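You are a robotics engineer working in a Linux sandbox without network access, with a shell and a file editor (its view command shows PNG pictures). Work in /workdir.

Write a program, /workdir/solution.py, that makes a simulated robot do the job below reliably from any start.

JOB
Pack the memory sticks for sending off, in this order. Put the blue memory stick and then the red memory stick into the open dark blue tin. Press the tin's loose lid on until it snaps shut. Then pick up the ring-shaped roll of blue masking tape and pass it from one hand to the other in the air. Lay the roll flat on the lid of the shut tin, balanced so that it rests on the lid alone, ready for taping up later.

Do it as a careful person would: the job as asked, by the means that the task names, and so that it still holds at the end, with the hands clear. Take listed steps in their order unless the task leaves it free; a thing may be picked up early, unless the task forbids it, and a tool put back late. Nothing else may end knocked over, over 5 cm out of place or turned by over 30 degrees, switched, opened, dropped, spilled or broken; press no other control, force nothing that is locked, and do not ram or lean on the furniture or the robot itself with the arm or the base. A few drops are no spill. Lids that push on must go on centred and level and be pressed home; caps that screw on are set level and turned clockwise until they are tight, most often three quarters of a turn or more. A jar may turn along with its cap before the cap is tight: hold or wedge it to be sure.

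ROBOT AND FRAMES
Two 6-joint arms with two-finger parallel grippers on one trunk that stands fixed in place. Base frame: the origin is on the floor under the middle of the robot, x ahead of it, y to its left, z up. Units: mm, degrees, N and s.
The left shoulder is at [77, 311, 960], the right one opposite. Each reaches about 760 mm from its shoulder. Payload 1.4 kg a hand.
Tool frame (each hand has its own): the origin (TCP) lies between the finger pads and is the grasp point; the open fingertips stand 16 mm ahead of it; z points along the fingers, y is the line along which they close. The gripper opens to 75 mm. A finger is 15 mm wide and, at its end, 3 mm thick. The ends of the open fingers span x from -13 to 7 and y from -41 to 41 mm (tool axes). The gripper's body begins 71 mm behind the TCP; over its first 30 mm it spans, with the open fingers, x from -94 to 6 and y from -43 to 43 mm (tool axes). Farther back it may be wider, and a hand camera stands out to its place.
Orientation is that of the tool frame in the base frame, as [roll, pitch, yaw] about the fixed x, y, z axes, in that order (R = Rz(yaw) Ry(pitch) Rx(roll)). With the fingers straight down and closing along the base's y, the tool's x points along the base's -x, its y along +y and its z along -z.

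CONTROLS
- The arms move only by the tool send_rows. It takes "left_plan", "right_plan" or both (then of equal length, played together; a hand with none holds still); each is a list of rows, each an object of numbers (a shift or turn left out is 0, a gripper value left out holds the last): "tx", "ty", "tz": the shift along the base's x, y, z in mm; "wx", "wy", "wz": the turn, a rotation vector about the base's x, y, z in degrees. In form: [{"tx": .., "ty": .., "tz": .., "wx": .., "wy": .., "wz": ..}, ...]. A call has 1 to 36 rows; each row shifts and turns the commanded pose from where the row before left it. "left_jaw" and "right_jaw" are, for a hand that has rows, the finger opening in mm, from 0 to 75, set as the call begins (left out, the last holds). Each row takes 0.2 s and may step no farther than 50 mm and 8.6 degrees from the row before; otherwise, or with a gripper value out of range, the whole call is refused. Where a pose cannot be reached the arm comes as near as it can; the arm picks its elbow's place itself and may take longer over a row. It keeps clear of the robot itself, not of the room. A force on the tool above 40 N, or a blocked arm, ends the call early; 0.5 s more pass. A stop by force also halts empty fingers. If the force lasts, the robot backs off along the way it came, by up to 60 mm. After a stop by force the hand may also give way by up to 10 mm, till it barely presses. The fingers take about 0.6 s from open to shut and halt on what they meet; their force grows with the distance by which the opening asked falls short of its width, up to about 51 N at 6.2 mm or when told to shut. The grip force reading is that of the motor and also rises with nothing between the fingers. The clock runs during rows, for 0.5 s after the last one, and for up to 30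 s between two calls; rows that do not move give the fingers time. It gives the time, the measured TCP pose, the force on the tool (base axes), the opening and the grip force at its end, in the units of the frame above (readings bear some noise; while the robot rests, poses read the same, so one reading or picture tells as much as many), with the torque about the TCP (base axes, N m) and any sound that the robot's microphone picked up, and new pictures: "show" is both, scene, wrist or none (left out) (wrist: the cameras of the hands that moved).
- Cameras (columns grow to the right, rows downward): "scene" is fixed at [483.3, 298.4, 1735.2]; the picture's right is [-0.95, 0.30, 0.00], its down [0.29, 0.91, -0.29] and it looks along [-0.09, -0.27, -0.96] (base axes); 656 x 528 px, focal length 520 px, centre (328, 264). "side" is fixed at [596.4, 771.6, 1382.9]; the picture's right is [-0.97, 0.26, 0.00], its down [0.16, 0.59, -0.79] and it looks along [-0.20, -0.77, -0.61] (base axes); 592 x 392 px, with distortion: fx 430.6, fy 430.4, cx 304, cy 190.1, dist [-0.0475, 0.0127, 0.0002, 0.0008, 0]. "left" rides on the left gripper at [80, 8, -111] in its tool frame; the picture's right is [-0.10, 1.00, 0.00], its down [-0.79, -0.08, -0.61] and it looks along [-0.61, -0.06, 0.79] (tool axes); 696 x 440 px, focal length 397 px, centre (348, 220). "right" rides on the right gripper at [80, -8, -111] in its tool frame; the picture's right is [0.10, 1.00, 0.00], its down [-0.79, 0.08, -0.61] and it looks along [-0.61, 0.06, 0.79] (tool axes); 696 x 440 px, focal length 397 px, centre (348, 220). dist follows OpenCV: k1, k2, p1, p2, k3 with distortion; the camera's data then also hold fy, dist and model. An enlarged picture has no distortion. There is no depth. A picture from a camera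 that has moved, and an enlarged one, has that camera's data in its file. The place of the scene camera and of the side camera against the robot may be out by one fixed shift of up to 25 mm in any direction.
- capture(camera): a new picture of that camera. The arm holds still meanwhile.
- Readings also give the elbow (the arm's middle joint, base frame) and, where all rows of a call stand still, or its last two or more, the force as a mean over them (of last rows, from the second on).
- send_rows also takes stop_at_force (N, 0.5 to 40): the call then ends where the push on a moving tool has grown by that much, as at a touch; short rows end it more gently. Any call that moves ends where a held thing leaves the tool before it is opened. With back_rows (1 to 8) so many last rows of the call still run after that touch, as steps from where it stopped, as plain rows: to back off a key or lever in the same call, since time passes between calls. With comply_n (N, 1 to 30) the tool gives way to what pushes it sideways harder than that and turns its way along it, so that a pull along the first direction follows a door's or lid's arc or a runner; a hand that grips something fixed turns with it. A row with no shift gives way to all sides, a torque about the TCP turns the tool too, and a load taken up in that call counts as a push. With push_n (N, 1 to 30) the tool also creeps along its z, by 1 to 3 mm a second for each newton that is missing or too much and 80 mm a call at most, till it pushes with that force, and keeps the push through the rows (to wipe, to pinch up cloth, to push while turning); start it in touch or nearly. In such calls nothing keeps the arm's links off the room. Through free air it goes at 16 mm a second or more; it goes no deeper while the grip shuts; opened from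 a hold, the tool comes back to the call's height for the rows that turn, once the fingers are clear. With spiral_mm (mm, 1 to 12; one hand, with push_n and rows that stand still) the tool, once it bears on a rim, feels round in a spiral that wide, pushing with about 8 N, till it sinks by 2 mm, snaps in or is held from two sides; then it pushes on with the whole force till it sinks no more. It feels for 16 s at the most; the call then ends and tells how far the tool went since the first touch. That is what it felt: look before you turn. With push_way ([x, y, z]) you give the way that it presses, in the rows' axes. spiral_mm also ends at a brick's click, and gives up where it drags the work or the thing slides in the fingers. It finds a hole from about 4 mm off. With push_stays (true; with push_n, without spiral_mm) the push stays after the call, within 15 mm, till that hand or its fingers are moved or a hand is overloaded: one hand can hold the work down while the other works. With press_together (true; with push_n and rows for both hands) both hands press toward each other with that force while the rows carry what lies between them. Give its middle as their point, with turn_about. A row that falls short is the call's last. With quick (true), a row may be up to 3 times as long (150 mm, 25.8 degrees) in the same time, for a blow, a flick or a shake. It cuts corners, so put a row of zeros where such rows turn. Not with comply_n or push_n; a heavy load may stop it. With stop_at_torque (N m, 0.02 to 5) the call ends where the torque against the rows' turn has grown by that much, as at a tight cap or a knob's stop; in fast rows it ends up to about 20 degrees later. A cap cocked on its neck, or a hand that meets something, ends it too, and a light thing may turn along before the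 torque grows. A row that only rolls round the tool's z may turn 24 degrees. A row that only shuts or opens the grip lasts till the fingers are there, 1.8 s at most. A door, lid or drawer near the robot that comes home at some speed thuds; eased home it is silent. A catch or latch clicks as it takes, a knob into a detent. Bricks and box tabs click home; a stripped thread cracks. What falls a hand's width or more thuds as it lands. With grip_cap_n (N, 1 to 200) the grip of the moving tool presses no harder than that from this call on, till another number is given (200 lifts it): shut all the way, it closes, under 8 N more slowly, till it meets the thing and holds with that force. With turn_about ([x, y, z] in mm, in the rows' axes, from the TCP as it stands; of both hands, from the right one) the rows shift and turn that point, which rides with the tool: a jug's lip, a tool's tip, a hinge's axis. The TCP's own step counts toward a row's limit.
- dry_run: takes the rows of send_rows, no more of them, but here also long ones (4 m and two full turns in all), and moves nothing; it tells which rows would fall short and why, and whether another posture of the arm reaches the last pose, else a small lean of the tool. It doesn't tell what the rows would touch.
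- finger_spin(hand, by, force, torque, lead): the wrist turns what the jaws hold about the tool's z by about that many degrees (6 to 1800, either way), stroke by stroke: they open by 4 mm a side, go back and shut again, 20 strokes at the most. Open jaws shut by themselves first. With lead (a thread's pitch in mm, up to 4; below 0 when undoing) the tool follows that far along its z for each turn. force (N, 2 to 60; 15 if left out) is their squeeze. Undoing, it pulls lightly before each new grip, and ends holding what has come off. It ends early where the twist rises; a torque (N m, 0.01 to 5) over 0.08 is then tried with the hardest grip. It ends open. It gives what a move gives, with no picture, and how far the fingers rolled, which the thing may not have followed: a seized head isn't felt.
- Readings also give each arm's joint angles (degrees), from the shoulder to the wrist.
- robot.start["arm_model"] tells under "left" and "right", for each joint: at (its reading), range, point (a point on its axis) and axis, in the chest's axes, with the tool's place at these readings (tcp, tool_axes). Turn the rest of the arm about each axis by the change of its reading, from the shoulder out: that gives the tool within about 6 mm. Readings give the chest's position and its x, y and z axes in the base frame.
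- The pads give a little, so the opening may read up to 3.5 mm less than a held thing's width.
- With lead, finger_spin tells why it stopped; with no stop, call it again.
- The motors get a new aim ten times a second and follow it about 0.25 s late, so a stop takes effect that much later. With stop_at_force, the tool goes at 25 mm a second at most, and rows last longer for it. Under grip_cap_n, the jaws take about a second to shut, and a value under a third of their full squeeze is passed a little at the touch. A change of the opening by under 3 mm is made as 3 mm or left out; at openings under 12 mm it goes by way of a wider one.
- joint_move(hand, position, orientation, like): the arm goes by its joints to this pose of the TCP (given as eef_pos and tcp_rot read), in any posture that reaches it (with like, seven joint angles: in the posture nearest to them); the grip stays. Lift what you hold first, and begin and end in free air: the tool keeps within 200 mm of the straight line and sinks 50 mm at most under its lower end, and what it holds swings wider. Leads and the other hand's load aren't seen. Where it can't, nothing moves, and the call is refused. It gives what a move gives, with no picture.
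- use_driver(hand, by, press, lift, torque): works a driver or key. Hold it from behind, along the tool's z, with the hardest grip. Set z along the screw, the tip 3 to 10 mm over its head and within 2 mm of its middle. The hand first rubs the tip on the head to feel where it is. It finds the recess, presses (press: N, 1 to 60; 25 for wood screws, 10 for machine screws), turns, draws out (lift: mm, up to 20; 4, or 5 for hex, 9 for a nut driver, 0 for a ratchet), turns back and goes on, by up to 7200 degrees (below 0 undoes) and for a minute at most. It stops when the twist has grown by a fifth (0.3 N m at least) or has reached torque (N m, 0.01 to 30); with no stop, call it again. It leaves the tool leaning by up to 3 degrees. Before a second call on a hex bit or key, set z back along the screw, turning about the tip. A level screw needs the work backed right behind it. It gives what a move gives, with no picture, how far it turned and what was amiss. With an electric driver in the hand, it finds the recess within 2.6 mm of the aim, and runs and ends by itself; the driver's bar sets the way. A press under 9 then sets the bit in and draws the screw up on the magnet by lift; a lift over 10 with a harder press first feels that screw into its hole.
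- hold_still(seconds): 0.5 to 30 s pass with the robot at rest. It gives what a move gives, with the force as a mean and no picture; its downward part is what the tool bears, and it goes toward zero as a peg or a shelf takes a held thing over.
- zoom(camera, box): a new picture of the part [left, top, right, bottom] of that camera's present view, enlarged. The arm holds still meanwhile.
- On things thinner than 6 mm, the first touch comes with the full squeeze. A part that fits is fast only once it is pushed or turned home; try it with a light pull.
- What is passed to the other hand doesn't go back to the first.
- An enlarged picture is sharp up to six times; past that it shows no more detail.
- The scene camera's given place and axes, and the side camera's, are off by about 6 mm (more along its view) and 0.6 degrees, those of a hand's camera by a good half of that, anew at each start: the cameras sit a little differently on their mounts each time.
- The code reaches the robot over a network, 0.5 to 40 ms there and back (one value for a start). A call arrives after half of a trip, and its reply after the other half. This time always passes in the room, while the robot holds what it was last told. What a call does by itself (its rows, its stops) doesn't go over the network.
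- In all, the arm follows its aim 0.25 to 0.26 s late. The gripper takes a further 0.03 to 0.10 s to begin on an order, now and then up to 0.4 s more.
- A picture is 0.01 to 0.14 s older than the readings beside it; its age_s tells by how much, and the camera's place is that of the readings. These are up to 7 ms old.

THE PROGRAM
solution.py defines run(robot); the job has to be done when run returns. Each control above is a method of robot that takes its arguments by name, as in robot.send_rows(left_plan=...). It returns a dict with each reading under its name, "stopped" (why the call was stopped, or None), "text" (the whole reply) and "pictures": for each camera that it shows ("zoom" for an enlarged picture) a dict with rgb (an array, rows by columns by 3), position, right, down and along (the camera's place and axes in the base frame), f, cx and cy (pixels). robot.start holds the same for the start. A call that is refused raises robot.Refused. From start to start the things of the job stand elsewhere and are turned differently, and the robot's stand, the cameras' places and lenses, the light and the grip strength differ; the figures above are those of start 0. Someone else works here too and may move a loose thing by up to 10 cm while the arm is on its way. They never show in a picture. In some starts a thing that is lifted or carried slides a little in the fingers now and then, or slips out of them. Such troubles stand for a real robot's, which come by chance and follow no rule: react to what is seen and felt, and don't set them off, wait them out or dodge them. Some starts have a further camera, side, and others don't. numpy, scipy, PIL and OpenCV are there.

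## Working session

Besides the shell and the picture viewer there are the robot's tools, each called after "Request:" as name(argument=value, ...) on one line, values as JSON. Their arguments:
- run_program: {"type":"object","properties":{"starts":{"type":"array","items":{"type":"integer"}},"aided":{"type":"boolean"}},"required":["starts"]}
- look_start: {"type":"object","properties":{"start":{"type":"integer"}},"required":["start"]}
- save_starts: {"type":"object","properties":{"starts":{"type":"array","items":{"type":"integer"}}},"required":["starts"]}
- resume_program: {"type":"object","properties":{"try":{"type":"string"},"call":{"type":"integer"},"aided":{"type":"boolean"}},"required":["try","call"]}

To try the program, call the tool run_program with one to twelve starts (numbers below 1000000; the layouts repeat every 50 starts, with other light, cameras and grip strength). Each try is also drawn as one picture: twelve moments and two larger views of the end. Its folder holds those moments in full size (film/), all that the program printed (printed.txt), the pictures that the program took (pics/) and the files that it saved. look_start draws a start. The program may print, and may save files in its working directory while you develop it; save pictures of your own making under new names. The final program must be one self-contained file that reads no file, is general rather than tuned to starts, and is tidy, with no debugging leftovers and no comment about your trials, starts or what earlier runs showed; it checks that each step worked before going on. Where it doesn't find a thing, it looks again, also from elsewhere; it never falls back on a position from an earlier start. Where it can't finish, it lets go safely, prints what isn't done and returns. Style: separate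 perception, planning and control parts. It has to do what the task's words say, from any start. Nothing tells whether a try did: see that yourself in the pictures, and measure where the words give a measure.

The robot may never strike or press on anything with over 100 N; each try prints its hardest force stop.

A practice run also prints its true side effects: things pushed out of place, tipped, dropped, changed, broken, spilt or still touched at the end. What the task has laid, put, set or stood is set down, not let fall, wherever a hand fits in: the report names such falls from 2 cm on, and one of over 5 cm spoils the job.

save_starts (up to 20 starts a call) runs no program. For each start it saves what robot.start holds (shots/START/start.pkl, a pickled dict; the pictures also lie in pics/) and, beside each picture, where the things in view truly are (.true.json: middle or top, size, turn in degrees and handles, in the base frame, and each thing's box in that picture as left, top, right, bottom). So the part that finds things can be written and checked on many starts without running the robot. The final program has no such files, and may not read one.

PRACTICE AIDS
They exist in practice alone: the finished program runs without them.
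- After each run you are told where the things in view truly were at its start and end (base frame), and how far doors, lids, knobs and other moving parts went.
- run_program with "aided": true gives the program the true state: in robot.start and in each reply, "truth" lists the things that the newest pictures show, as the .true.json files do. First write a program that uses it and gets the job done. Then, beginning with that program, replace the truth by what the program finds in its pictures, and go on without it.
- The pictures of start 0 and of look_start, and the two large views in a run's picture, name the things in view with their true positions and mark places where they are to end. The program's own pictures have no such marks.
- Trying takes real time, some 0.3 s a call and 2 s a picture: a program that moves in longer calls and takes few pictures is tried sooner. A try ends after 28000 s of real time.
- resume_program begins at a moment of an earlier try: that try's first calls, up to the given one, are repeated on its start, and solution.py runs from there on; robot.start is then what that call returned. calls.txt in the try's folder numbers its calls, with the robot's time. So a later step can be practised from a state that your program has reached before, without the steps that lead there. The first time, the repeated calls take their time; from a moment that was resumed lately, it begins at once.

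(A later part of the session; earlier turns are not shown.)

```bash
cd /workdir && grep -n "" runs/014_start0/out.txt | cut -c1-175 | sed -n '22,42p;62,400p' | grep -v "fingers NO" | head -150
```

```text
22:  down 34 [-3.3  2.3 -0.7  0.4  0.7 -0.1] F [-4.0, 2.4, 2.9]
23:  jaw 35 left 63 -> 63.2 grip 0.0 F [-3.3, 2.6, 2.1]
24:FINISH 36 blue stick
25:    38 l tin@desk ok sh1.0 0.81/163 0.82/164 0.83/166 0.86/172 0.86/173 0.86/173 0.88/177 d4.2/1.0 [467.    0.3 750. ] yaw 83.3 tilt 0.1  ERR [-0.  -2.7  0.5] -1
26:    38 l blue stick@tin NO sh1.0 0.37/26 0.37/26 0.54/38 0.13/10 0.56/40 0.50/36 0.22/11 d0.0/0.0 [ -1.9 -15.8   4. ] yaw 0.1 tilt 0.0  ERR [ 1.4 -2.4  0. ] 1
27:Trouble: the blue stick is not to be seen in the tin.
28:  find 46 scene blue stick [481.8  -0.4 754. ] yaw 81.8 tilt 0.0 tin
29:FINISH 46 blue stick
30:    48 l tin@desk ok sh1.0 0.83/167 0.89/179 0.88/176 d0.6/0.7 [467.6  -0.2 750.3] yaw 83.3 tilt 0.0  ERR [ 0.6 -3.2  0.8] -1
31:    48 l blue stick@tin NO sh1.0 0.32/23 0.58/41 0.56/40 0.13/8 0.55/39 0.56/40 0.27/14 d0.0/0.0 [  1.  -14.9   4. ] yaw -1.5 tilt 0.0  ERR [1.4 0.1 0.3] -0
32:Trouble: the blue stick is not to be seen in the tin.
33:  find 55 scene blue stick [482.5  -0.9 754.3] yaw 81.7 tilt 0.0 tin
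34:FINISH 55 blue stick
35:    57 l tin@desk ok sh1.0 0.90/180 d0.4/0.4 [467.9  -0.5 750.5] yaw 83.3 tilt 0.0  ERR [ 0.9 -3.5  1. ] -1
36:    57 l blue stick@tin NO sh1.0 0.33/24 0.58/41 0.58/41 0.13/8 0.55/39 0.47/34 0.26/12 d0.0/0.0 [  1.  -14.9   4. ] yaw -1.6 tilt 0.0  ERR [ 1.8 -0.2  0.5] -0
37:Trouble: the blue stick is not to be seen in the tin.
38:  find 64 scene blue stick [482.8  -1.2 754.5] yaw 81.7 tilt 0.0 tin
39:FINISH 64 blue stick
40:    66 l tin@desk ok sh1.0 0.89/179 d0.6/0.3 [468.1  -0.7 750.6] yaw 83.3 tilt 0.0  ERR [ 1.1 -3.7  1.1] -1
41:    66 l blue stick@tin NO sh1.0 0.25/18 0.51/37 0.51/37 0.12/8 0.49/35 0.50/36 0.31/20 d0.0/0.0 [  1.  -14.9   4. ] yaw -1.6 tilt 0.0  ERR [ 2.  -0.4  0.6] -0
42:Trouble: the blue stick is not to be seen in the tin.
62:  homed 106 [ 0.7  0.3 -0.4  0.3 -0.3  0.3]
63:  down 107 [ 0.   1.4 -0.2 -0.3 -0.1 -0.1] F [1.6, -0.4, 4.2]
64:  jaw 108 right 0 -> 55.1 grip 19.7 F [-2.6, 0.4, 4.4]
65:    110 r red stick@right ok sh0.9 0.92/85 d0.7/1.8 [ 3.6  0.1 17.5] yaw 89.7 tilt 17.0  ERR [-1.5 -5.7 -0.2] 1
66:    112 r red stick@right ok sh0.8 0.94/87 d0.4/1.6 [ 3.8  0.1 17.1] yaw 89.6 tilt 15.4  ERR [-1.4  2.1  0.2] 1
67:    112 r tin@desk ok sh0.6 0.67/104 0.71/110 0.85/132 0.75/118 0.77/120 0.64/83 0.87/136 d10.6/2.0 [464.1  -5.4 749.9] yaw 82.6 tilt 0.1  ERR [-2.9 -8.4  0.4] -1
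68:    112 r blue stick@tin NO sh0.0 0.00/0 0.00/0 d0.0/0.0 [ -2.6 -14.8   4. ] yaw -1.3 tilt 0.0  ERR [-2.6 -8.8 -0.1] -1
69:    116 r red stick@right ok sh0.8 0.95/87 d0.1/0.5 [ 3.8  0.1 17. ] yaw 89.6 tilt 14.8  ERR [-1.8 -8.9  1.8] -0
70:    116 r tin@desk ok sh0.7 0.94/147 d1.2/0.4 [464.1  -5.5 749.8] yaw 82.6 tilt 0.1  ERR [-2.9 -8.5  0.3] -1
71:  homed 116 [ 1.5 -0.   2.8  0.5  0.2  0.1]
72:  down 117 [ 0.2  0.6 -0.2 -0.  -0.1  0.2] F [-2.0, -1.1, 3.1]
73:  jaw 118 right 63 -> 63.2 grip 0.2 F [1.7, 2.3, 0.5]
74:FINISH 119 red stick
75:    121 r tin@desk ok sh1.0 0.79/159 0.79/157 0.81/161 0.79/159 0.87/174 0.84/169 0.81/163 d2.9/0.8 [464.   -5.4 750. ] yaw 82.6 tilt 0.1  ERR [ -3.  -10.4   0.5] -1
76:    121 r red stick@tin ok sh1.0 0.50/35 0.58/40 0.56/39 0.53/37 0.56/39 0.61/22 0.57/39 d9.9/2.7 [ 2.4 21.5  3.1] yaw 0.6 tilt 2.5  ERR [-12.1  -7.1  -0.9] -2
77:Trouble: the red stick does not sit as it should.
78:PLAN #123 t=227 right tin -> desk [504.   -5.4   0. ] yaw 82.6 tilt 0.0 pitch 24 open 75.0 merit 27 
79:    125 r tin@desk ok sh0.8 0.86/132 d1.9/0.1 [463.9  -5.5 749.9] yaw 82.6 tilt 0.1  ERR [ -3.1 -10.5   0.4] -1
81:    129 r tin@desk ok sh1.0 0.98/163 d5.3/1.2 [464.1  -5.4 749.4] yaw 82.6 tilt 0.1  ERR [ -2.9 -10.4  -0.1] -1
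82:    132 r tin@desk ok sh1.0 0.97/161 d0.4/0.1 [464.1  -5.4 749.3] yaw 82.6 tilt 0.1  ERR [ -2.9 -10.4  -0.2] -1
83:  homed 132 [-0.9 -0.4 -0.6  0.  -0.3  0.3]
84:  down 133 [-0.7 -1.7  1.5  0.   0.1 -0.1] F [1.1, 0.4, 1.6]
85:  jaw 134 right 0 -> 58.5 grip 18.2 F [-4.7, -2.9, 1.0]
86:    136 r tin@right ok sh0.8 0.86/107 d0.8/0.3 [ 4.5  0.1 18.6] yaw -180.0 tilt 23.9  ERR [-3.1 -9.5  0.2] -1
87:    140 r tin@right ok sh0.8 0.96/121 d0.4/0.1 [ 4.2  0.1 18.8] yaw -179.9 tilt 23.9  ERR [ -1.1 -11.4  -1.1] -1
88:    143 r tin@right ok sh0.9 0.94/119 d0.1/0.0 [ 4.2  0.1 18.9] yaw -179.9 tilt 23.9  ERR [ -2.  -11.7  -0.9] -1
89:    146 r tin@right ok sh0.9 0.94/119 d0.1/0.0 [ 4.1  0.1 19. ] yaw -179.9 tilt 23.9  ERR [ -2.  -11.7  -1.5] -1
90:  homed 146 [-0.1  0.3 -1.7  0.1 -0.2 -0.1]
91:  down 147 [ 0.8  0.6  1.5  0.  -0.1  0.1] F [-4.7, -2.4, 2.3]
92:  jaw 148 right 75.0 -> 74.6 grip 0.1 F [0.8, 0.9, 1.7]
93:PLAN #149 t=271 right red stick -> tin [ 0. 12.  4.] yaw 0.0 tilt 0.0 pitch 17 open 72 merit 29 
95:    151 r red stick@desk NO sh1.0 0.00/0 0.00/0 d0.0/0.0 [443.   -0.2 752.5] yaw 83.2 tilt 2.6  ERR [-51.1  -8.1  -1.5] -1
96:Trouble: the red stick is not where it was.
97:  find 157 scene red stick [492.5   3.1 753.3] yaw 83.2 tilt 0.0 tin
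98:FINISH 157 red stick
99:    159 r tin@desk ok sh1.0 0.85/171 d1.9/1.2 [502.7  -5.2 749.3] yaw 81.4 tilt 0.0  ERR [ -3.3 -11.2  -0.2] -2
100:    159 r red stick@tin NO sh1.0 0.50/36 0.47/33 0.49/34 0.50/35 0.47/33 0.57/21 0.46/32 d0.0/0.0 [ 6. 11.  4.] yaw 1.6 tilt 0.0  ERR [-1.3 -5.6 -0.7] -1
101:Trouble: the red stick is not to be seen in the tin.
102:  find 165 scene red stick [492.8   2.4 753.3] yaw 83.1 tilt 0.0 tin
103:FINISH 165 red stick
104:    167 r tin@desk ok sh1.0 0.86/172 d0.4/0.5 [502.6  -5.  749.2] yaw 81.3 tilt 0.0  ERR [ -3.4 -11.   -0.3] -2
105:    167 r red stick@tin NO sh1.0 0.58/41 0.49/34 0.49/34 0.49/34 0.47/33 0.58/21 0.46/32 d0.0/0.0 [ 5.6 10.8  4. ] yaw 1.8 tilt 0.0  ERR [-1.2 -5.8 -0.8] -1
106:Trouble: the red stick is not to be seen in the tin.
107:  find 173 scene red stick [492.9   2.2 753.2] yaw 83.1 tilt 0.0 tin
108:FINISH 173 red stick
109:    175 r tin@desk ok sh1.0 0.90/179 d0.4/0.1 [502.6  -5.  749.2] yaw 81.3 tilt 0.0  ERR [ -3.4 -11.   -0.3] -2
110:    175 r red stick@tin ok sh1.0 0.62/45 0.49/35 0.48/34 0.49/35 0.51/35 0.56/20 0.48/34 d3.2/0.1 [ 2.3 10.6  4. ] yaw 1.7 tilt 0.0  ERR [-1.4 -7.6 -1.1] -1
111:PLAN #175 t=328 right lid -> tin [ 0.  0. 18.] yaw 0.0 tilt 0.0 pitch 24 open 75.0 merit 28 
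112:    177 r lid@desk ok sh1.0 0.88/248 d5.0/0.9 [ 503.4 -189.4  749.4] yaw -1.5 tilt 0.1  ERR [-6.6 -9.4 -0.1] -1
113:    181 r lid@desk ok sh1.0 0.88/289 d1.9/0.4 [ 503.3 -189.5  749.6] yaw -1.5 tilt 0.1  ERR [-6.7 -9.5  0.1] -1
114:  homed 181 [-1.4 -0.6 -1.4  0.6 -0.3  0.5]
115:  down 182 [ 0.9  0.  -0.   0.3 -0.   0.2] F [-1.0, 0.5, 3.7]
116:  jaw 183 right 0 -> 60.1 grip 19.4 F [2.8, 1.9, 3.6]
117:    185 r lid@right ok sh0.8 0.77/228 0.77/228 0.77/230 0.77/229 0.40/125 0.27/85 0.30/95 d1.4/0.6 [ 3.1 -0.1 18.4] yaw 180.0 tilt 24.1  ERR [ -5.4 -10.5  -0.1] -2
118:    187 r lid@right ok sh0.9 0.78/233 0.77/228 0.77/231 0.77/229 0.42/133 0.77/230 0.28/83 d0.2/0.1 [ 3.2 -0.1 18.3] yaw 180.0 tilt 24.2  ERR [-2.1 -4.1  1. ] -1
119:    187 r tin@desk ok sh0.9 0.95/159 d4.9/0.6 [502.   -4.  750.2] yaw 81.0 tilt 0.0  ERR [ -4.  -10.    0.7] -2
120:    191 r lid@right ok sh0.9 0.83/245 0.84/251 0.83/247 0.83/247 0.36/115 0.84/248 0.34/102 d0.4/0.1 [ 3.5 -0.1 17.9] yaw -180.0 tilt 24.3  ERR [ -0.3 -11.    0.1] -2
121:    191 r tin@desk ok sh0.3 0.98/53 d5.0/0.7 [502.2  -3.8 750.7] yaw 81.0 tilt 0.0  ERR [-3.8 -9.8  1.2] -2
122:    194 r lid@right ok sh0.9 0.81/240 0.83/248 0.83/245 0.83/246 0.38/124 0.81/241 0.34/99 d0.2/0.1 [ 3.6 -0.1 17.8] yaw -180.0 tilt 24.4  ERR [ -4.9 -11.4   1.5] -1
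123:    194 r tin@desk ok sh0.3 1.00/51 d0.5/0.1 [502.2  -3.8 750.7] yaw 81.0 tilt 0.0  ERR [-3.8 -9.8  1.2] -2
124:    197 r lid@right ok sh0.9 0.77/229 0.78/233 0.79/234 0.79/237 0.37/118 0.80/239 0.38/112 d0.1/0.0 [ 3.6 -0.1 17.7] yaw -180.0 tilt 24.4  ERR [ -3.6 -11.6   2.7] -1
125:    197 r tin@desk ok sh0.3 1.00/59 d0.5/0.2 [502.2  -3.8 750.7] yaw 81.0 tilt 0.0  ERR [-3.8 -9.8  1.2] -2
126:  homed 197 [-1.  -0.1 -0.1  0.2 -0.   0.2]
127:  down 198 [ 0.7 -0.1 -0.7 -0.1  0.2 -0. ] F [-1.5, -0.9, 2.5]
128:  push 199 6 [499.7  -8.  785.1] F [2.0, 1.1, 7.1] ([506.0, 6.0, 758.0], 750.0) ([506.0, 8.0, 770.0], 768.0)
129:   # 200 heard: snap
130:  push 200 12 [498.  -10.5 780.3] F [-3.6, -2.5, 13.1] ([506.0, 6.0, 758.0], 750.0) ([506.0, 6.0, 769.0], 767.0)
131:  push 201 1 [499.4  -9.3 783.9] F [0.1, -0.1, 2.6] ([506.0, 6.0, 758.0], 750.0) ([506.0, 6.0, 769.0], 767.0)
132:  jaw 202 right 75.0 -> 74.9 grip 0.0 F [-0.3, -0.6, 1.2]
133:PLAN #203 t=374 left roll -> desk [494.3 -11.5 120. ] yaw -157.3 tilt 80.0 pitch 10 open 44 merit 16 (-1, 30)
134:    206 l roll@desk ok sh1.0 0.99/297 d8.4/0.7 [573.  267.2 750.4] yaw -3.4 tilt 0.0  ERR [  7.  -10.8   0.9] 0
135:    210 l roll@desk ok sh0.9 0.99/292 d2.0/0.2 [573.6 267.  750. ] yaw -3.7 tilt 0.0  ERR [  7.6 -11.    0.5] 0
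136:    213 l roll@desk ok sh0.9 0.99/272 d0.6/0.1 [573.7 267.  750. ] yaw -3.8 tilt 0.0  ERR [  7.7 -11.    0.5] 0
137:  homed 213 [-0.3  0.2 -1.1  0.   0.1  0. ]
138:  down 214 [ 0.1  0.2  2.5  0.   0.2 -0. ] F [0.3, 0.9, 2.7]
139:  jaw 215 left 0 -> 19.5 grip 30.7 F [5.2, 0.1, 1.5]
140:    217 l roll@left ok sh0.8 0.99/252 d5.2/0.8 [ -3.3 -46.1  20.3] yaw -148.6 tilt 10.0  ERR [  8.  -10.8   0.3] 0
141:    221 l roll@left ok sh0.8 0.68/175 0.68/174 0.68/175 0.66/168 0.69/175 0.66/167 0.67/171 d0.2/0.1 [ -3.1 -46.   20.1] yaw -148.7 tilt 10.1  ERR [-6.  -6.8  0.6] 0
143:    222 r roll@left NO sh0.9 0.51/137 0.51/139 d0.0/0.0 [ -7.5 -45.8  -4.5] yaw -148.7 tilt 10.1  ERR [-6.  -6.8  0.6] 0
144:Trouble: the roll is not where it was.
145:Trouble: the right arm cannot reach [ 479. -106.  925.].
146:Trouble: the right arm cannot reach [ 479. -106.  925.].
147:Trouble: the right arm cannot reach [ 479. -106.  925.].
148:Trouble: the right arm cannot reach [ 479. -106.  925.].
149:Not done: passing the roll over and laying it on the lid.
150:END calls 224 clock 429.4 real 394
```

```bash
cd /workdir && ls && wc -l src/* && cat src/p0* src/p1*
```

```text
bd.sh
bf.sh
bx.sh
camfits.pkl
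camfits2.pkl
exp
lg.py
pics
rp.py
runs
shots
solution.py
src
start0
sub.py
summ.py
t1.py
t10.py
t11.py
t12.py
t13.py
t14.py
t15.py
t16.py
t17.py
t18.py
t19.py
t2.py
t20.py
t3.py
t4.py
t5.py
t6.py
t7.py
t8.py
t9.py
  183 src/p0_head.py
  215 src/p1_shapes.py
  106 src/p2_find.py
  237 src/p3_world.py
  197 src/p4_eyes.py
  316 src/p5_plan.py
  103 src/p6_arm.py
  312 src/p7_job.py
 1669 total
"""Pack two memory sticks into a tin, press its lid on and lay a roll of tape on the lid.

Units: mm, degrees, N.  Poses are 4 x 4 matrices in the base frame unless named otherwise.
Parts: geometry, perception, planning, control, and the job itself.
"""
import functools
import itertools
from dataclasses import dataclass, replace

import cv2
import numpy as np
from scipy.spatial import cKDTree
from scipy.spatial.transform import Rotation

HANDS = ("left", "right")


class StepFailed(Exception):
    """A step did not work; the text says why."""


# ======================================================================================
# Geometry
# ======================================================================================

def turn(vector):
    """Rotation matrix of a rotation vector."""
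    return cv2.Rodrigues(np.radians(np.asarray(vector, float)))[0]


def turn_vector(matrix):
    axis = np.array([matrix[2, 1] - matrix[1, 2], matrix[0, 2] - matrix[2, 0], matrix[1, 0] - matrix[0, 1]]) / 2
    sine, cosine = np.linalg.norm(axis), (np.trace(matrix) - 1) / 2
    if cosine < -0.9:
        return Rotation.from_matrix(matrix).as_rotvec(degrees=True)
    return axis * np.degrees(np.arctan2(sine, cosine)) / max(sine, 1e-12)


def pose(position=(0, 0, 0), rotation=None):
    result = np.eye(4)
    result[:3, 3] = position
    if rotation is not None:
        result[:3, :3] = rotation
    return result


def flat_pose(x, y, z, yaw):
    return pose((x, y, z), turn((0, 0, yaw)))


def inverse(frame):
    return pose(-frame[:3, :3].T @ frame[:3, 3], frame[:3, :3].T)


def carry(frame, points):
    return np.asarray(points, float) @ frame[:3, :3].T + frame[:3, 3]


def nudged(frame, change):
    """The frame shifted by change[:3] and turned about its own origin by change[3:]."""
    return pose(frame[:3, 3] + change[:3], turn(change[3:]) @ frame[:3, :3])


def shifted(frame, shift):
    return pose(frame[:3, 3] + shift, frame[:3, :3])


def raised(frame, height):
    return shifted(frame, (0, 0, height))


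def difference(goal, frame):
    """The change that nudges frame onto goal."""
    return np.r_[goal[:3, 3] - frame[:3, 3], turn_vector(goal[:3, :3] @ frame[:3, :3].T)]


def yaw_of(frame):
    return np.degrees(np.arctan2(frame[1, 0], frame[0, 0]))


def tilt_of(frame):
    return np.degrees(np.arccos(min(1.0, abs(frame[2, 2]))))


def wrap(angle, period=360):
    return (angle + period / 2) % period - period / 2


def length(vector):
    return float(np.linalg.norm(vector))


def box(xs, ys, zs):
    return np.array(list(itertools.product(xs, ys, zs)), float)


def outside_by(x, y, size_x, size_y, radius):
    """Signed distance to a rounded rectangle."""
    dx, dy = np.abs(x) - size_x / 2 + radius, np.abs(y) - size_y / 2 + radius
    return np.hypot(np.maximum(dx, 0), np.maximum(dy, 0)) + np.minimum(np.maximum(dx, dy), 0) - radius


def rounded_loop(size_x, size_y, radius, z, spacing=2.0):
    """Points and outward normals round a rounded rectangle (a circle if radius is half the size)."""
    points, normals = [], []
    half = np.array([size_x, size_y]) / 2 - radius
    corners = half * np.array([(1, 1), (-1, 1), (-1, -1), (1, -1)])
    for k, corner in enumerate(corners):
        count = max(2, round(radius * np.pi / 2 / spacing))
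        for angle in np.pi / 2 * (k + (np.arange(count) + 0.5) / count):
            normals.append((np.cos(angle), np.sin(angle)))
            points.append(corner + radius * np.array(normals[-1]))
        side = np.round([np.cos(np.pi / 2 * (k + 1)), np.sin(np.pi / 2 * (k + 1))])
        edge = corners[(k + 1) % 4] - corner
        count = round(length(edge) / spacing)
        for part in (np.arange(count) + 0.5) / max(count, 1):
            normals.append(side)
            points.append(corner + radius * side + part * edge)
    column = np.ones((len(points), 1))
    return np.hstack([points, z * column]), np.hstack([normals, 0 * column])


def rounded_solid(size_x, size_y, radius, levels, spacing=2.0):
    """Surface points of an upright solid; levels are (inset, z)."""
    return np.vstack([rounded_loop(size_x - 2 * inset, size_y - 2 * inset,
                                   max(radius - inset, 0.1), z, spacing)[0] for inset, z in levels])


class Kinematics:
    """Closed-form model of one arm, with its link sizes taken from the robot's own description."""

    MOVING = [0, 1, 3, 4, 5, 6]

    def __init__(self, model, chest):
        points = np.array(model["point"]) + chest
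        axes = np.array(model["axis"])
        upper, fore = points[3] - points[1], points[4] - points[3]
        wrist = points[5] + axes[5] * ((points[4] - points[5]) @ axes[5])
        self.base = np.array([*points[0][:2], 0.0])
        self.sign = np.sign(axes[0][2])
        self.shoulder = np.array([length(points[1][:2] - points[0][:2]), 0, points[1][2]])
        self.links = length(upper), length(fore), length(wrist - points[4])
        self.crook = model["at"][3] - np.degrees(np.arccos(upper @ fore / length(upper) / length(fore)))
        self.wrist = np.array(model["tool_axes"]) @ (wrist - chest - model["tcp"])
        self.limits = np.array(model["range"])[self.MOVING]

    def forward(self, joints):
        heading = turn((0, 0, self.sign * joints[0]))
        pitch = joints[1] + joints[2] + joints[3]
        slopes = np.radians([joints[1], joints[1] + joints[2] - self.crook, pitch])
        wrist = self.shoulder + [np.sin(slopes) @ self.links, 0, np.cos(slopes) @ self.links]
        rotation = (heading @ turn((0, pitch, 0)) @ turn((self.sign * (joints[4] - 90), 0, 0))
                    @ turn((0, 0, self.sign * joints[5])))
        return pose(self.base + heading @ wrist - rotation @ self.wrist, rotation)

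    def joints_for(self, tool):
        """Joint angles for a tool pose, or None where it is too far away."""
        upper, fore, link = self.links
        wrist = carry(tool, self.wrist) - self.base
        heading = np.degrees(np.arctan2(wrist[1], wrist[0]))
        local = turn((0, 0, -heading)) @ tool[:3, :3]
        pitch = np.arctan2(local[0, 2], local[2, 2]) % (2 * np.pi)
        swing = np.degrees(np.arcsin(np.clip(-local[1, 2], -1, 1)))
        roll = np.degrees(np.arctan2(local[1, 0], local[1, 1]))
        out = np.hypot(wrist[0], wrist[1]) - self.shoulder[0] - link * np.sin(pitch)
        up = wrist[2] - self.shoulder[2] - link * np.cos(pitch)
        cosine = (out ** 2 + up ** 2 - upper ** 2 - fore ** 2) / (2 * upper * fore)
        if abs(cosine) > 1:
            return None
        bend = np.arccos(cosine)
        lift = np.degrees(np.arctan2(out, up) - np.arctan2(fore * np.sin(bend), upper + fore * cosine))
        elbow = np.degrees(bend) + self.crook
        return np.array([self.sign * heading, lift, elbow, np.degrees(pitch) - lift - elbow,
                         90 + self.sign * swing, self.sign * roll])

    def room(self, joints):
        """Degrees left to the nearest joint limit or to a straight elbow."""
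        return min((joints - self.limits[:, 0]).min(), (self.limits[:, 1] - joints).min(),
                   (joints[2] - self.crook - 6) / 2)

    def slack(self, tool):
        joints = self.joints_for(tool)
        return -99.0 if joints is None else self.room(joints)


# ======================================================================================
# Perception: what the things and the gripper look like
# ======================================================================================

NOMINAL_DESK_Z = 750.0      # first guess only: the hand cameras measure it
TIP = np.array([0.85, 0, 16])   # midway between the fingertips, in the tool frame
OPEN = 75.0


@dataclass
class Line:
    """A line on a thing that shows in pictures."""
    points: np.ndarray
    normals: np.ndarray
    kind: str               # "border" of the thing's colour, any "step", or a bright "ridge"
    facing: int = 0         # 1 or -1: seen only where its normal faces to or from the camera
    spread: float = 0.15    # how well the model knows its place


@dataclass
class Shape:
    """A thing, with its origin in the middle of its underside and x along its length."""
    size: tuple
    radius: float           # of its corners
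    body: np.ndarray
    colour: str
    lines: tuple = ()
    outline: bool = True    # whether the silhouette of body is a dependable line
    period: int = 360       # it looks the same when turned by this; 0 if round
    wall: float = 0.0       # thickness of its wall if it is hollow


def make_stick(colour):
    """The coloured body lies toward +x; the metal plug takes the other 12 mm."""
    body = rounded_solid(43.5, 17.6, 1.7, [(1, 0), (0, 1), (0, 6.9), (1, 7.9)]) + (6, 0, 0)
    return Shape((56, 18, 8), 2, body, colour)


def make_roll():
    points, normals = rounded_loop(82.3, 82.3, 41.15, 24.9, 3)
    return Shape((112, 112, 25), 56, rounded_solid(111.7, 111.7, 55.85, [(0, 0), (0, 24.8)], 3), "tape",
                 (Line(points, -normals, "border"),), period=0, wall=18)


SHAPES = {
    "blue stick": make_stick("blue"),
    "red stick": make_stick("red"),
    "tin": Shape((94, 59, 17), 12, rounded_solid(94, 59, 12, [(1.5, 0), (0, 2), (0, 17)]), "dark",
                 (Line(*rounded_loop(93.6, 58.6, 12, 16.2), "border", facing=-1),
                  Line(*rounded_loop(88, 53, 9.5, 16.2), "step", facing=1, spread=0.3),
                  Line(*rounded_loop(92.4, 57.4, 11.5, 1.5), "step", facing=1, spread=0.5)),
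                 outline=False, period=180, wall=3),
    "lid": Shape((96, 61, 3), 13, rounded_solid(96, 61, 13, [(0, 0), (0, 2), (1, 3)]), "dark",
                 (Line(*rounded_loop(73.6, 40.2, 2.5, 3), "ridge", spread=0.08),)),
    "shut tin": Shape((96, 61, 20), 13, rounded_solid(96, 61, 13, [(2.5, 0), (0, 17), (0, 19), (1, 20)]), "dark",
                      (Line(*rounded_loop(73.6, 40.2, 2.5, 20), "ridge", spread=0.08),
                       Line(*rounded_loop(95.6, 60.6, 13, 19.2), "border", facing=-1)), outline=False),
    "roll": make_roll(),
}
STICKS = ("blue stick", "red stick")
TIN_FLOOR = 4.0
TIN_MOUTH = rounded_loop(88, 53, 9.5, 16.5)[0]


def tool_pose(tip, heading, pitch, swing=0.0):
    """The tool with its fingertips at tip, pointing down and by pitch along the heading, away from its camera."""
    rotation = turn((0, 0, heading)) @ turn((swing, 0, 0)) @ turn((0, 180 - pitch, 0))
    return pose(tip - rotation @ TIP, rotation)


def finger_end(side, opening):
    """Corners of the last 21 mm of a finger, in the tool frame."""
    corners = ((5.85, 16, 2.45), (6.65, 15, 2.45), (-4.95, 16, 2.45), (6.35, -5, 6.3), (-23.1, -5, 6.3))
    return np.array([(x, side * (opening / 2 + out), z) for x, z, thick in corners for out in (0, thick)])


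def finger_root(side, opening):
    corners = ((6.4, -5, 6.3), (-23.1, -5, 6.3), (7, -45, 22), (-65, -45, 22), (7, -72, 24), (-94, -72, 24))
    return np.array([(x, side * (opening / 2 + out), z) for x, z, thick in corners for out in (0, thick)])


def gripper_parts(opening):
    """Convex pieces of the gripper, in the tool frame."""
    fingers = [part(side, opening) for part in (finger_end, finger_root) for side in (-1, 1)]
    return fingers + [box((7, -94), (-50, 50), (-61, -90)), box((-10, -78), (-34, 34), (-90, -200))]


CAMERA_BOX = box((66, 102), (-22, 22), (-100, -134))


# ======================================================================================
# Perception: pictures
# ======================================================================================

def soft(value, width):
    """A smooth step from 0 to 1 as value passes 0."""
    return (0.5 + 0.5 * np.tanh(value / (2 * width))).astype(np.float32)


class Picture:
    """A camera picture with maps of the colours that matter, balanced against the desk's wood."""

    def __init__(self, data, wood=None):
        left, _, right = np.linalg.svd(np.c_[data["right"], data["down"], data["along"]])
        self.pose = pose(data["position"], left @ right)
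        self.focal = np.array([data["f"], data.get("fy", data["f"])])
        self.centre = np.array([data["cx"], data["cy"]])
        self.distortion = data.get("dist")
        self.rgb = np.asarray(data["rgb"], np.float32)
        self.height, self.width = self.rgb.shape[:2]
        smooth = cv2.GaussianBlur(self.rgb, (0, 0), 0.8) + 4
        r, g, b = cv2.split(smooth)
        wooden = (r > 1.03 * g) & (r < 1.5 * g) & (g > 1.15 * b) & (g < 2.2 * b) & (r > 90)
        if wooden.mean() > 0.03:
            wood = np.median(smooth[wooden], axis=0)
        self.wood = np.array([210.0, 175.0, 115.0]) if wood is None else wood
        r, g, b = cv2.split(np.log(smooth / self.wood).astype(np.float32))
        light = (r + g + b) / 3
        self.maps = {
            "wood": soft(0.32 - (b - r), 0.05) * soft(0.27 - (r - g), 0.04) * soft(light + 1.6, 0.1)
            * soft(r - g + 0.2, 0.04) * soft(b - r + 0.7, 0.1),
            "blue": soft(b - r - 0.85, 0.1) * soft(b - g - 0.66, 0.04),
            "tape": soft(b - r - 0.7, 0.08) * soft(b - g - 0.55, 0.03),
            "cool": soft(b - r - 0.85, 0.1),
            "red": soft(r - g - 0.33, 0.05) * soft(light + 2.0, 0.1),
            "dark": np.maximum(soft(b - r - 0.42, 0.05), soft(-1.6 - light, 0.15)),
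            "black": soft(-0.7 - light, 0.1),
            "light": light,
        }

    def project(self, points):
        """Pixels of points given in the camera's frame."""
        flat = points[..., :2] / np.maximum(points[..., 2:], 1.0)
        if self.distortion is not None:
            square = np.minimum((flat ** 2).sum(-1, keepdims=True), 2.0)
            flat = flat * (1 + self.distortion[0] * square + self.distortion[1] * square ** 2)
        return flat * self.focal + self.centre

    def cover(self, parts, margin):
        """Mask of what convex parts (camera frame) hide."""
        mask = np.zeros((self.height, self.width), np.uint8)
        for part in parts:
            if part[:, 2].min() > 5:
                cv2.fillConvexPoly(mask, cv2.convexHull(self.project(part).astype(np.int32)), 1)
        return cv2.dilate(mask, np.ones((2 * margin + 1,) * 2, np.uint8))

    def shows(self, pixels, hidden):
        inside = ((pixels > 4) & (pixels < (self.width - 4, self.height - 4))).all(1)
        columns, rows = np.where(inside[:, None], pixels, 0).astype(int).T
        return inside & (hidden[rows, columns] == 0)

    def silhouette(self, body, view, spacing=3.0):
        """Points of a convex body on its silhouette, with the outward directions in the picture."""
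        pixels = self.project(carry(view, body))
        first = cv2.convexHull(pixels.astype(np.float32), returnPoints=False)[:, 0]
        second = np.roll(first, -1)
        edges = pixels[second] - pixels[first]
        sizes = np.linalg.norm(edges, axis=1) + 1e-9
        way = np.r_[0, np.cumsum(sizes)]
        spacing = max(spacing, way[-1] / 250)
        places = np.arange(spacing / 2, way[-1], spacing)
        index = np.searchsorted(way, places) - 1
        part = ((places - way[index]) / sizes[index])[:, None]
        normals = np.c_[edges[:, 1], -edges[:, 0]] / sizes[:, None]
        normals *= np.sign((normals * (pixels[first] - pixels.mean(0))).sum())
        return body[first[index]] * (1 - part) + body[second[index]] * part, normals[index]

    def line_in_view(self, line, view):
        """The points of a line that can show, with the directions across it in the picture."""
        eye = inverse(view)[:3, 3]
        rays = eye - line.points
        facing = (rays * line.normals).sum(1) / np.linalg.norm(rays, axis=1)
        keep = line.facing * facing > 0.03 if line.facing else np.full(len(rays), eye[2] > line.points[0, 2])
        points, normals = line.points[keep], line.normals[keep]
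        pixels = self.project(carry(view, points))
        along = self.project(carry(view, points + np.cross((0, 0, 1), normals))) - pixels
        across = np.c_[along[:, 1], -along[:, 0]] / (np.linalg.norm(along, axis=1)[:, None] + 1e-9)
        outward = self.project(carry(view, points + normals)) - pixels
        return points, across * np.sign((across * outward).sum(1))[:, None]

    @staticmethod
    def _profiles(image, pixels, across, offsets, breadth):
        along = np.c_[-across[:, 1], across[:, 0]]
        total = 0
        for step in range(-breadth, breadth + 1):
            grid = pixels[:, None] + offsets[:, None] * across[:, None] + step * along[:, None] - 0.5
            total = total + cv2.remap(image, grid.astype(np.float32), None, cv2.INTER_LINEAR,
                                      borderMode=cv2.BORDER_REPLICATE)
        return total / (2 * breadth + 1)

    def seek(self, pixels, across, reach, kind, colour):
        """Where a line truly lies across each predicted pixel, and whether it was found there."""
        offsets = np.arange(-np.ceil(reach) - 4, np.ceil(reach) + 4.1, 0.5)
        values = self._profiles(self.rgb, pixels, across, offsets, 3 if kind == "step" else 1)
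        if kind == "ridge":
            values = values[..., 1:].mean(2)
            strength = values[:, 8:-8] - np.maximum(values[:, 3:-13], values[:, 13:-3])
        else:
            strength = np.linalg.norm(values[:, 9:-7] - values[:, 7:-9], axis=2)
        merit = strength * np.exp(-0.5 * (offsets[8:-8] / (1.5 * reach)) ** 2)
        fitting = np.ones_like(strength)
        if kind == "border":
            inner = self._profiles(self.maps[colour], pixels, across, offsets, 1)
            outer = (1 - inner if colour in ("blue", "red", "tape")
                     else self._profiles(self.maps["wood"], pixels, across, offsets, 1))
            fitting = inner[:, 2:-14] * outer[:, 14:-2]
        peaks = (strength[:, 1:-1] >= strength[:, :-2]) & (strength[:, 1:-1] > strength[:, 2:])
        best = (peaks * (merit * fitting)[:, 1:-1]).argmax(1) + 1
        rows = np.arange(len(best))
        before, top, after = (strength[rows, best + k] for k in (-1, 0, 1))
        fine = np.clip(0.5 * (before - after) / np.minimum(before - 2 * top + after, -1e-6), -1, 1)
        found = peaks[rows, best - 1] & (top > 3) & (fitting[rows, best] > 0.35)
        return pixels + (offsets[8:-8][best] + 0.5 * fine)[:, None] * across, found
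```

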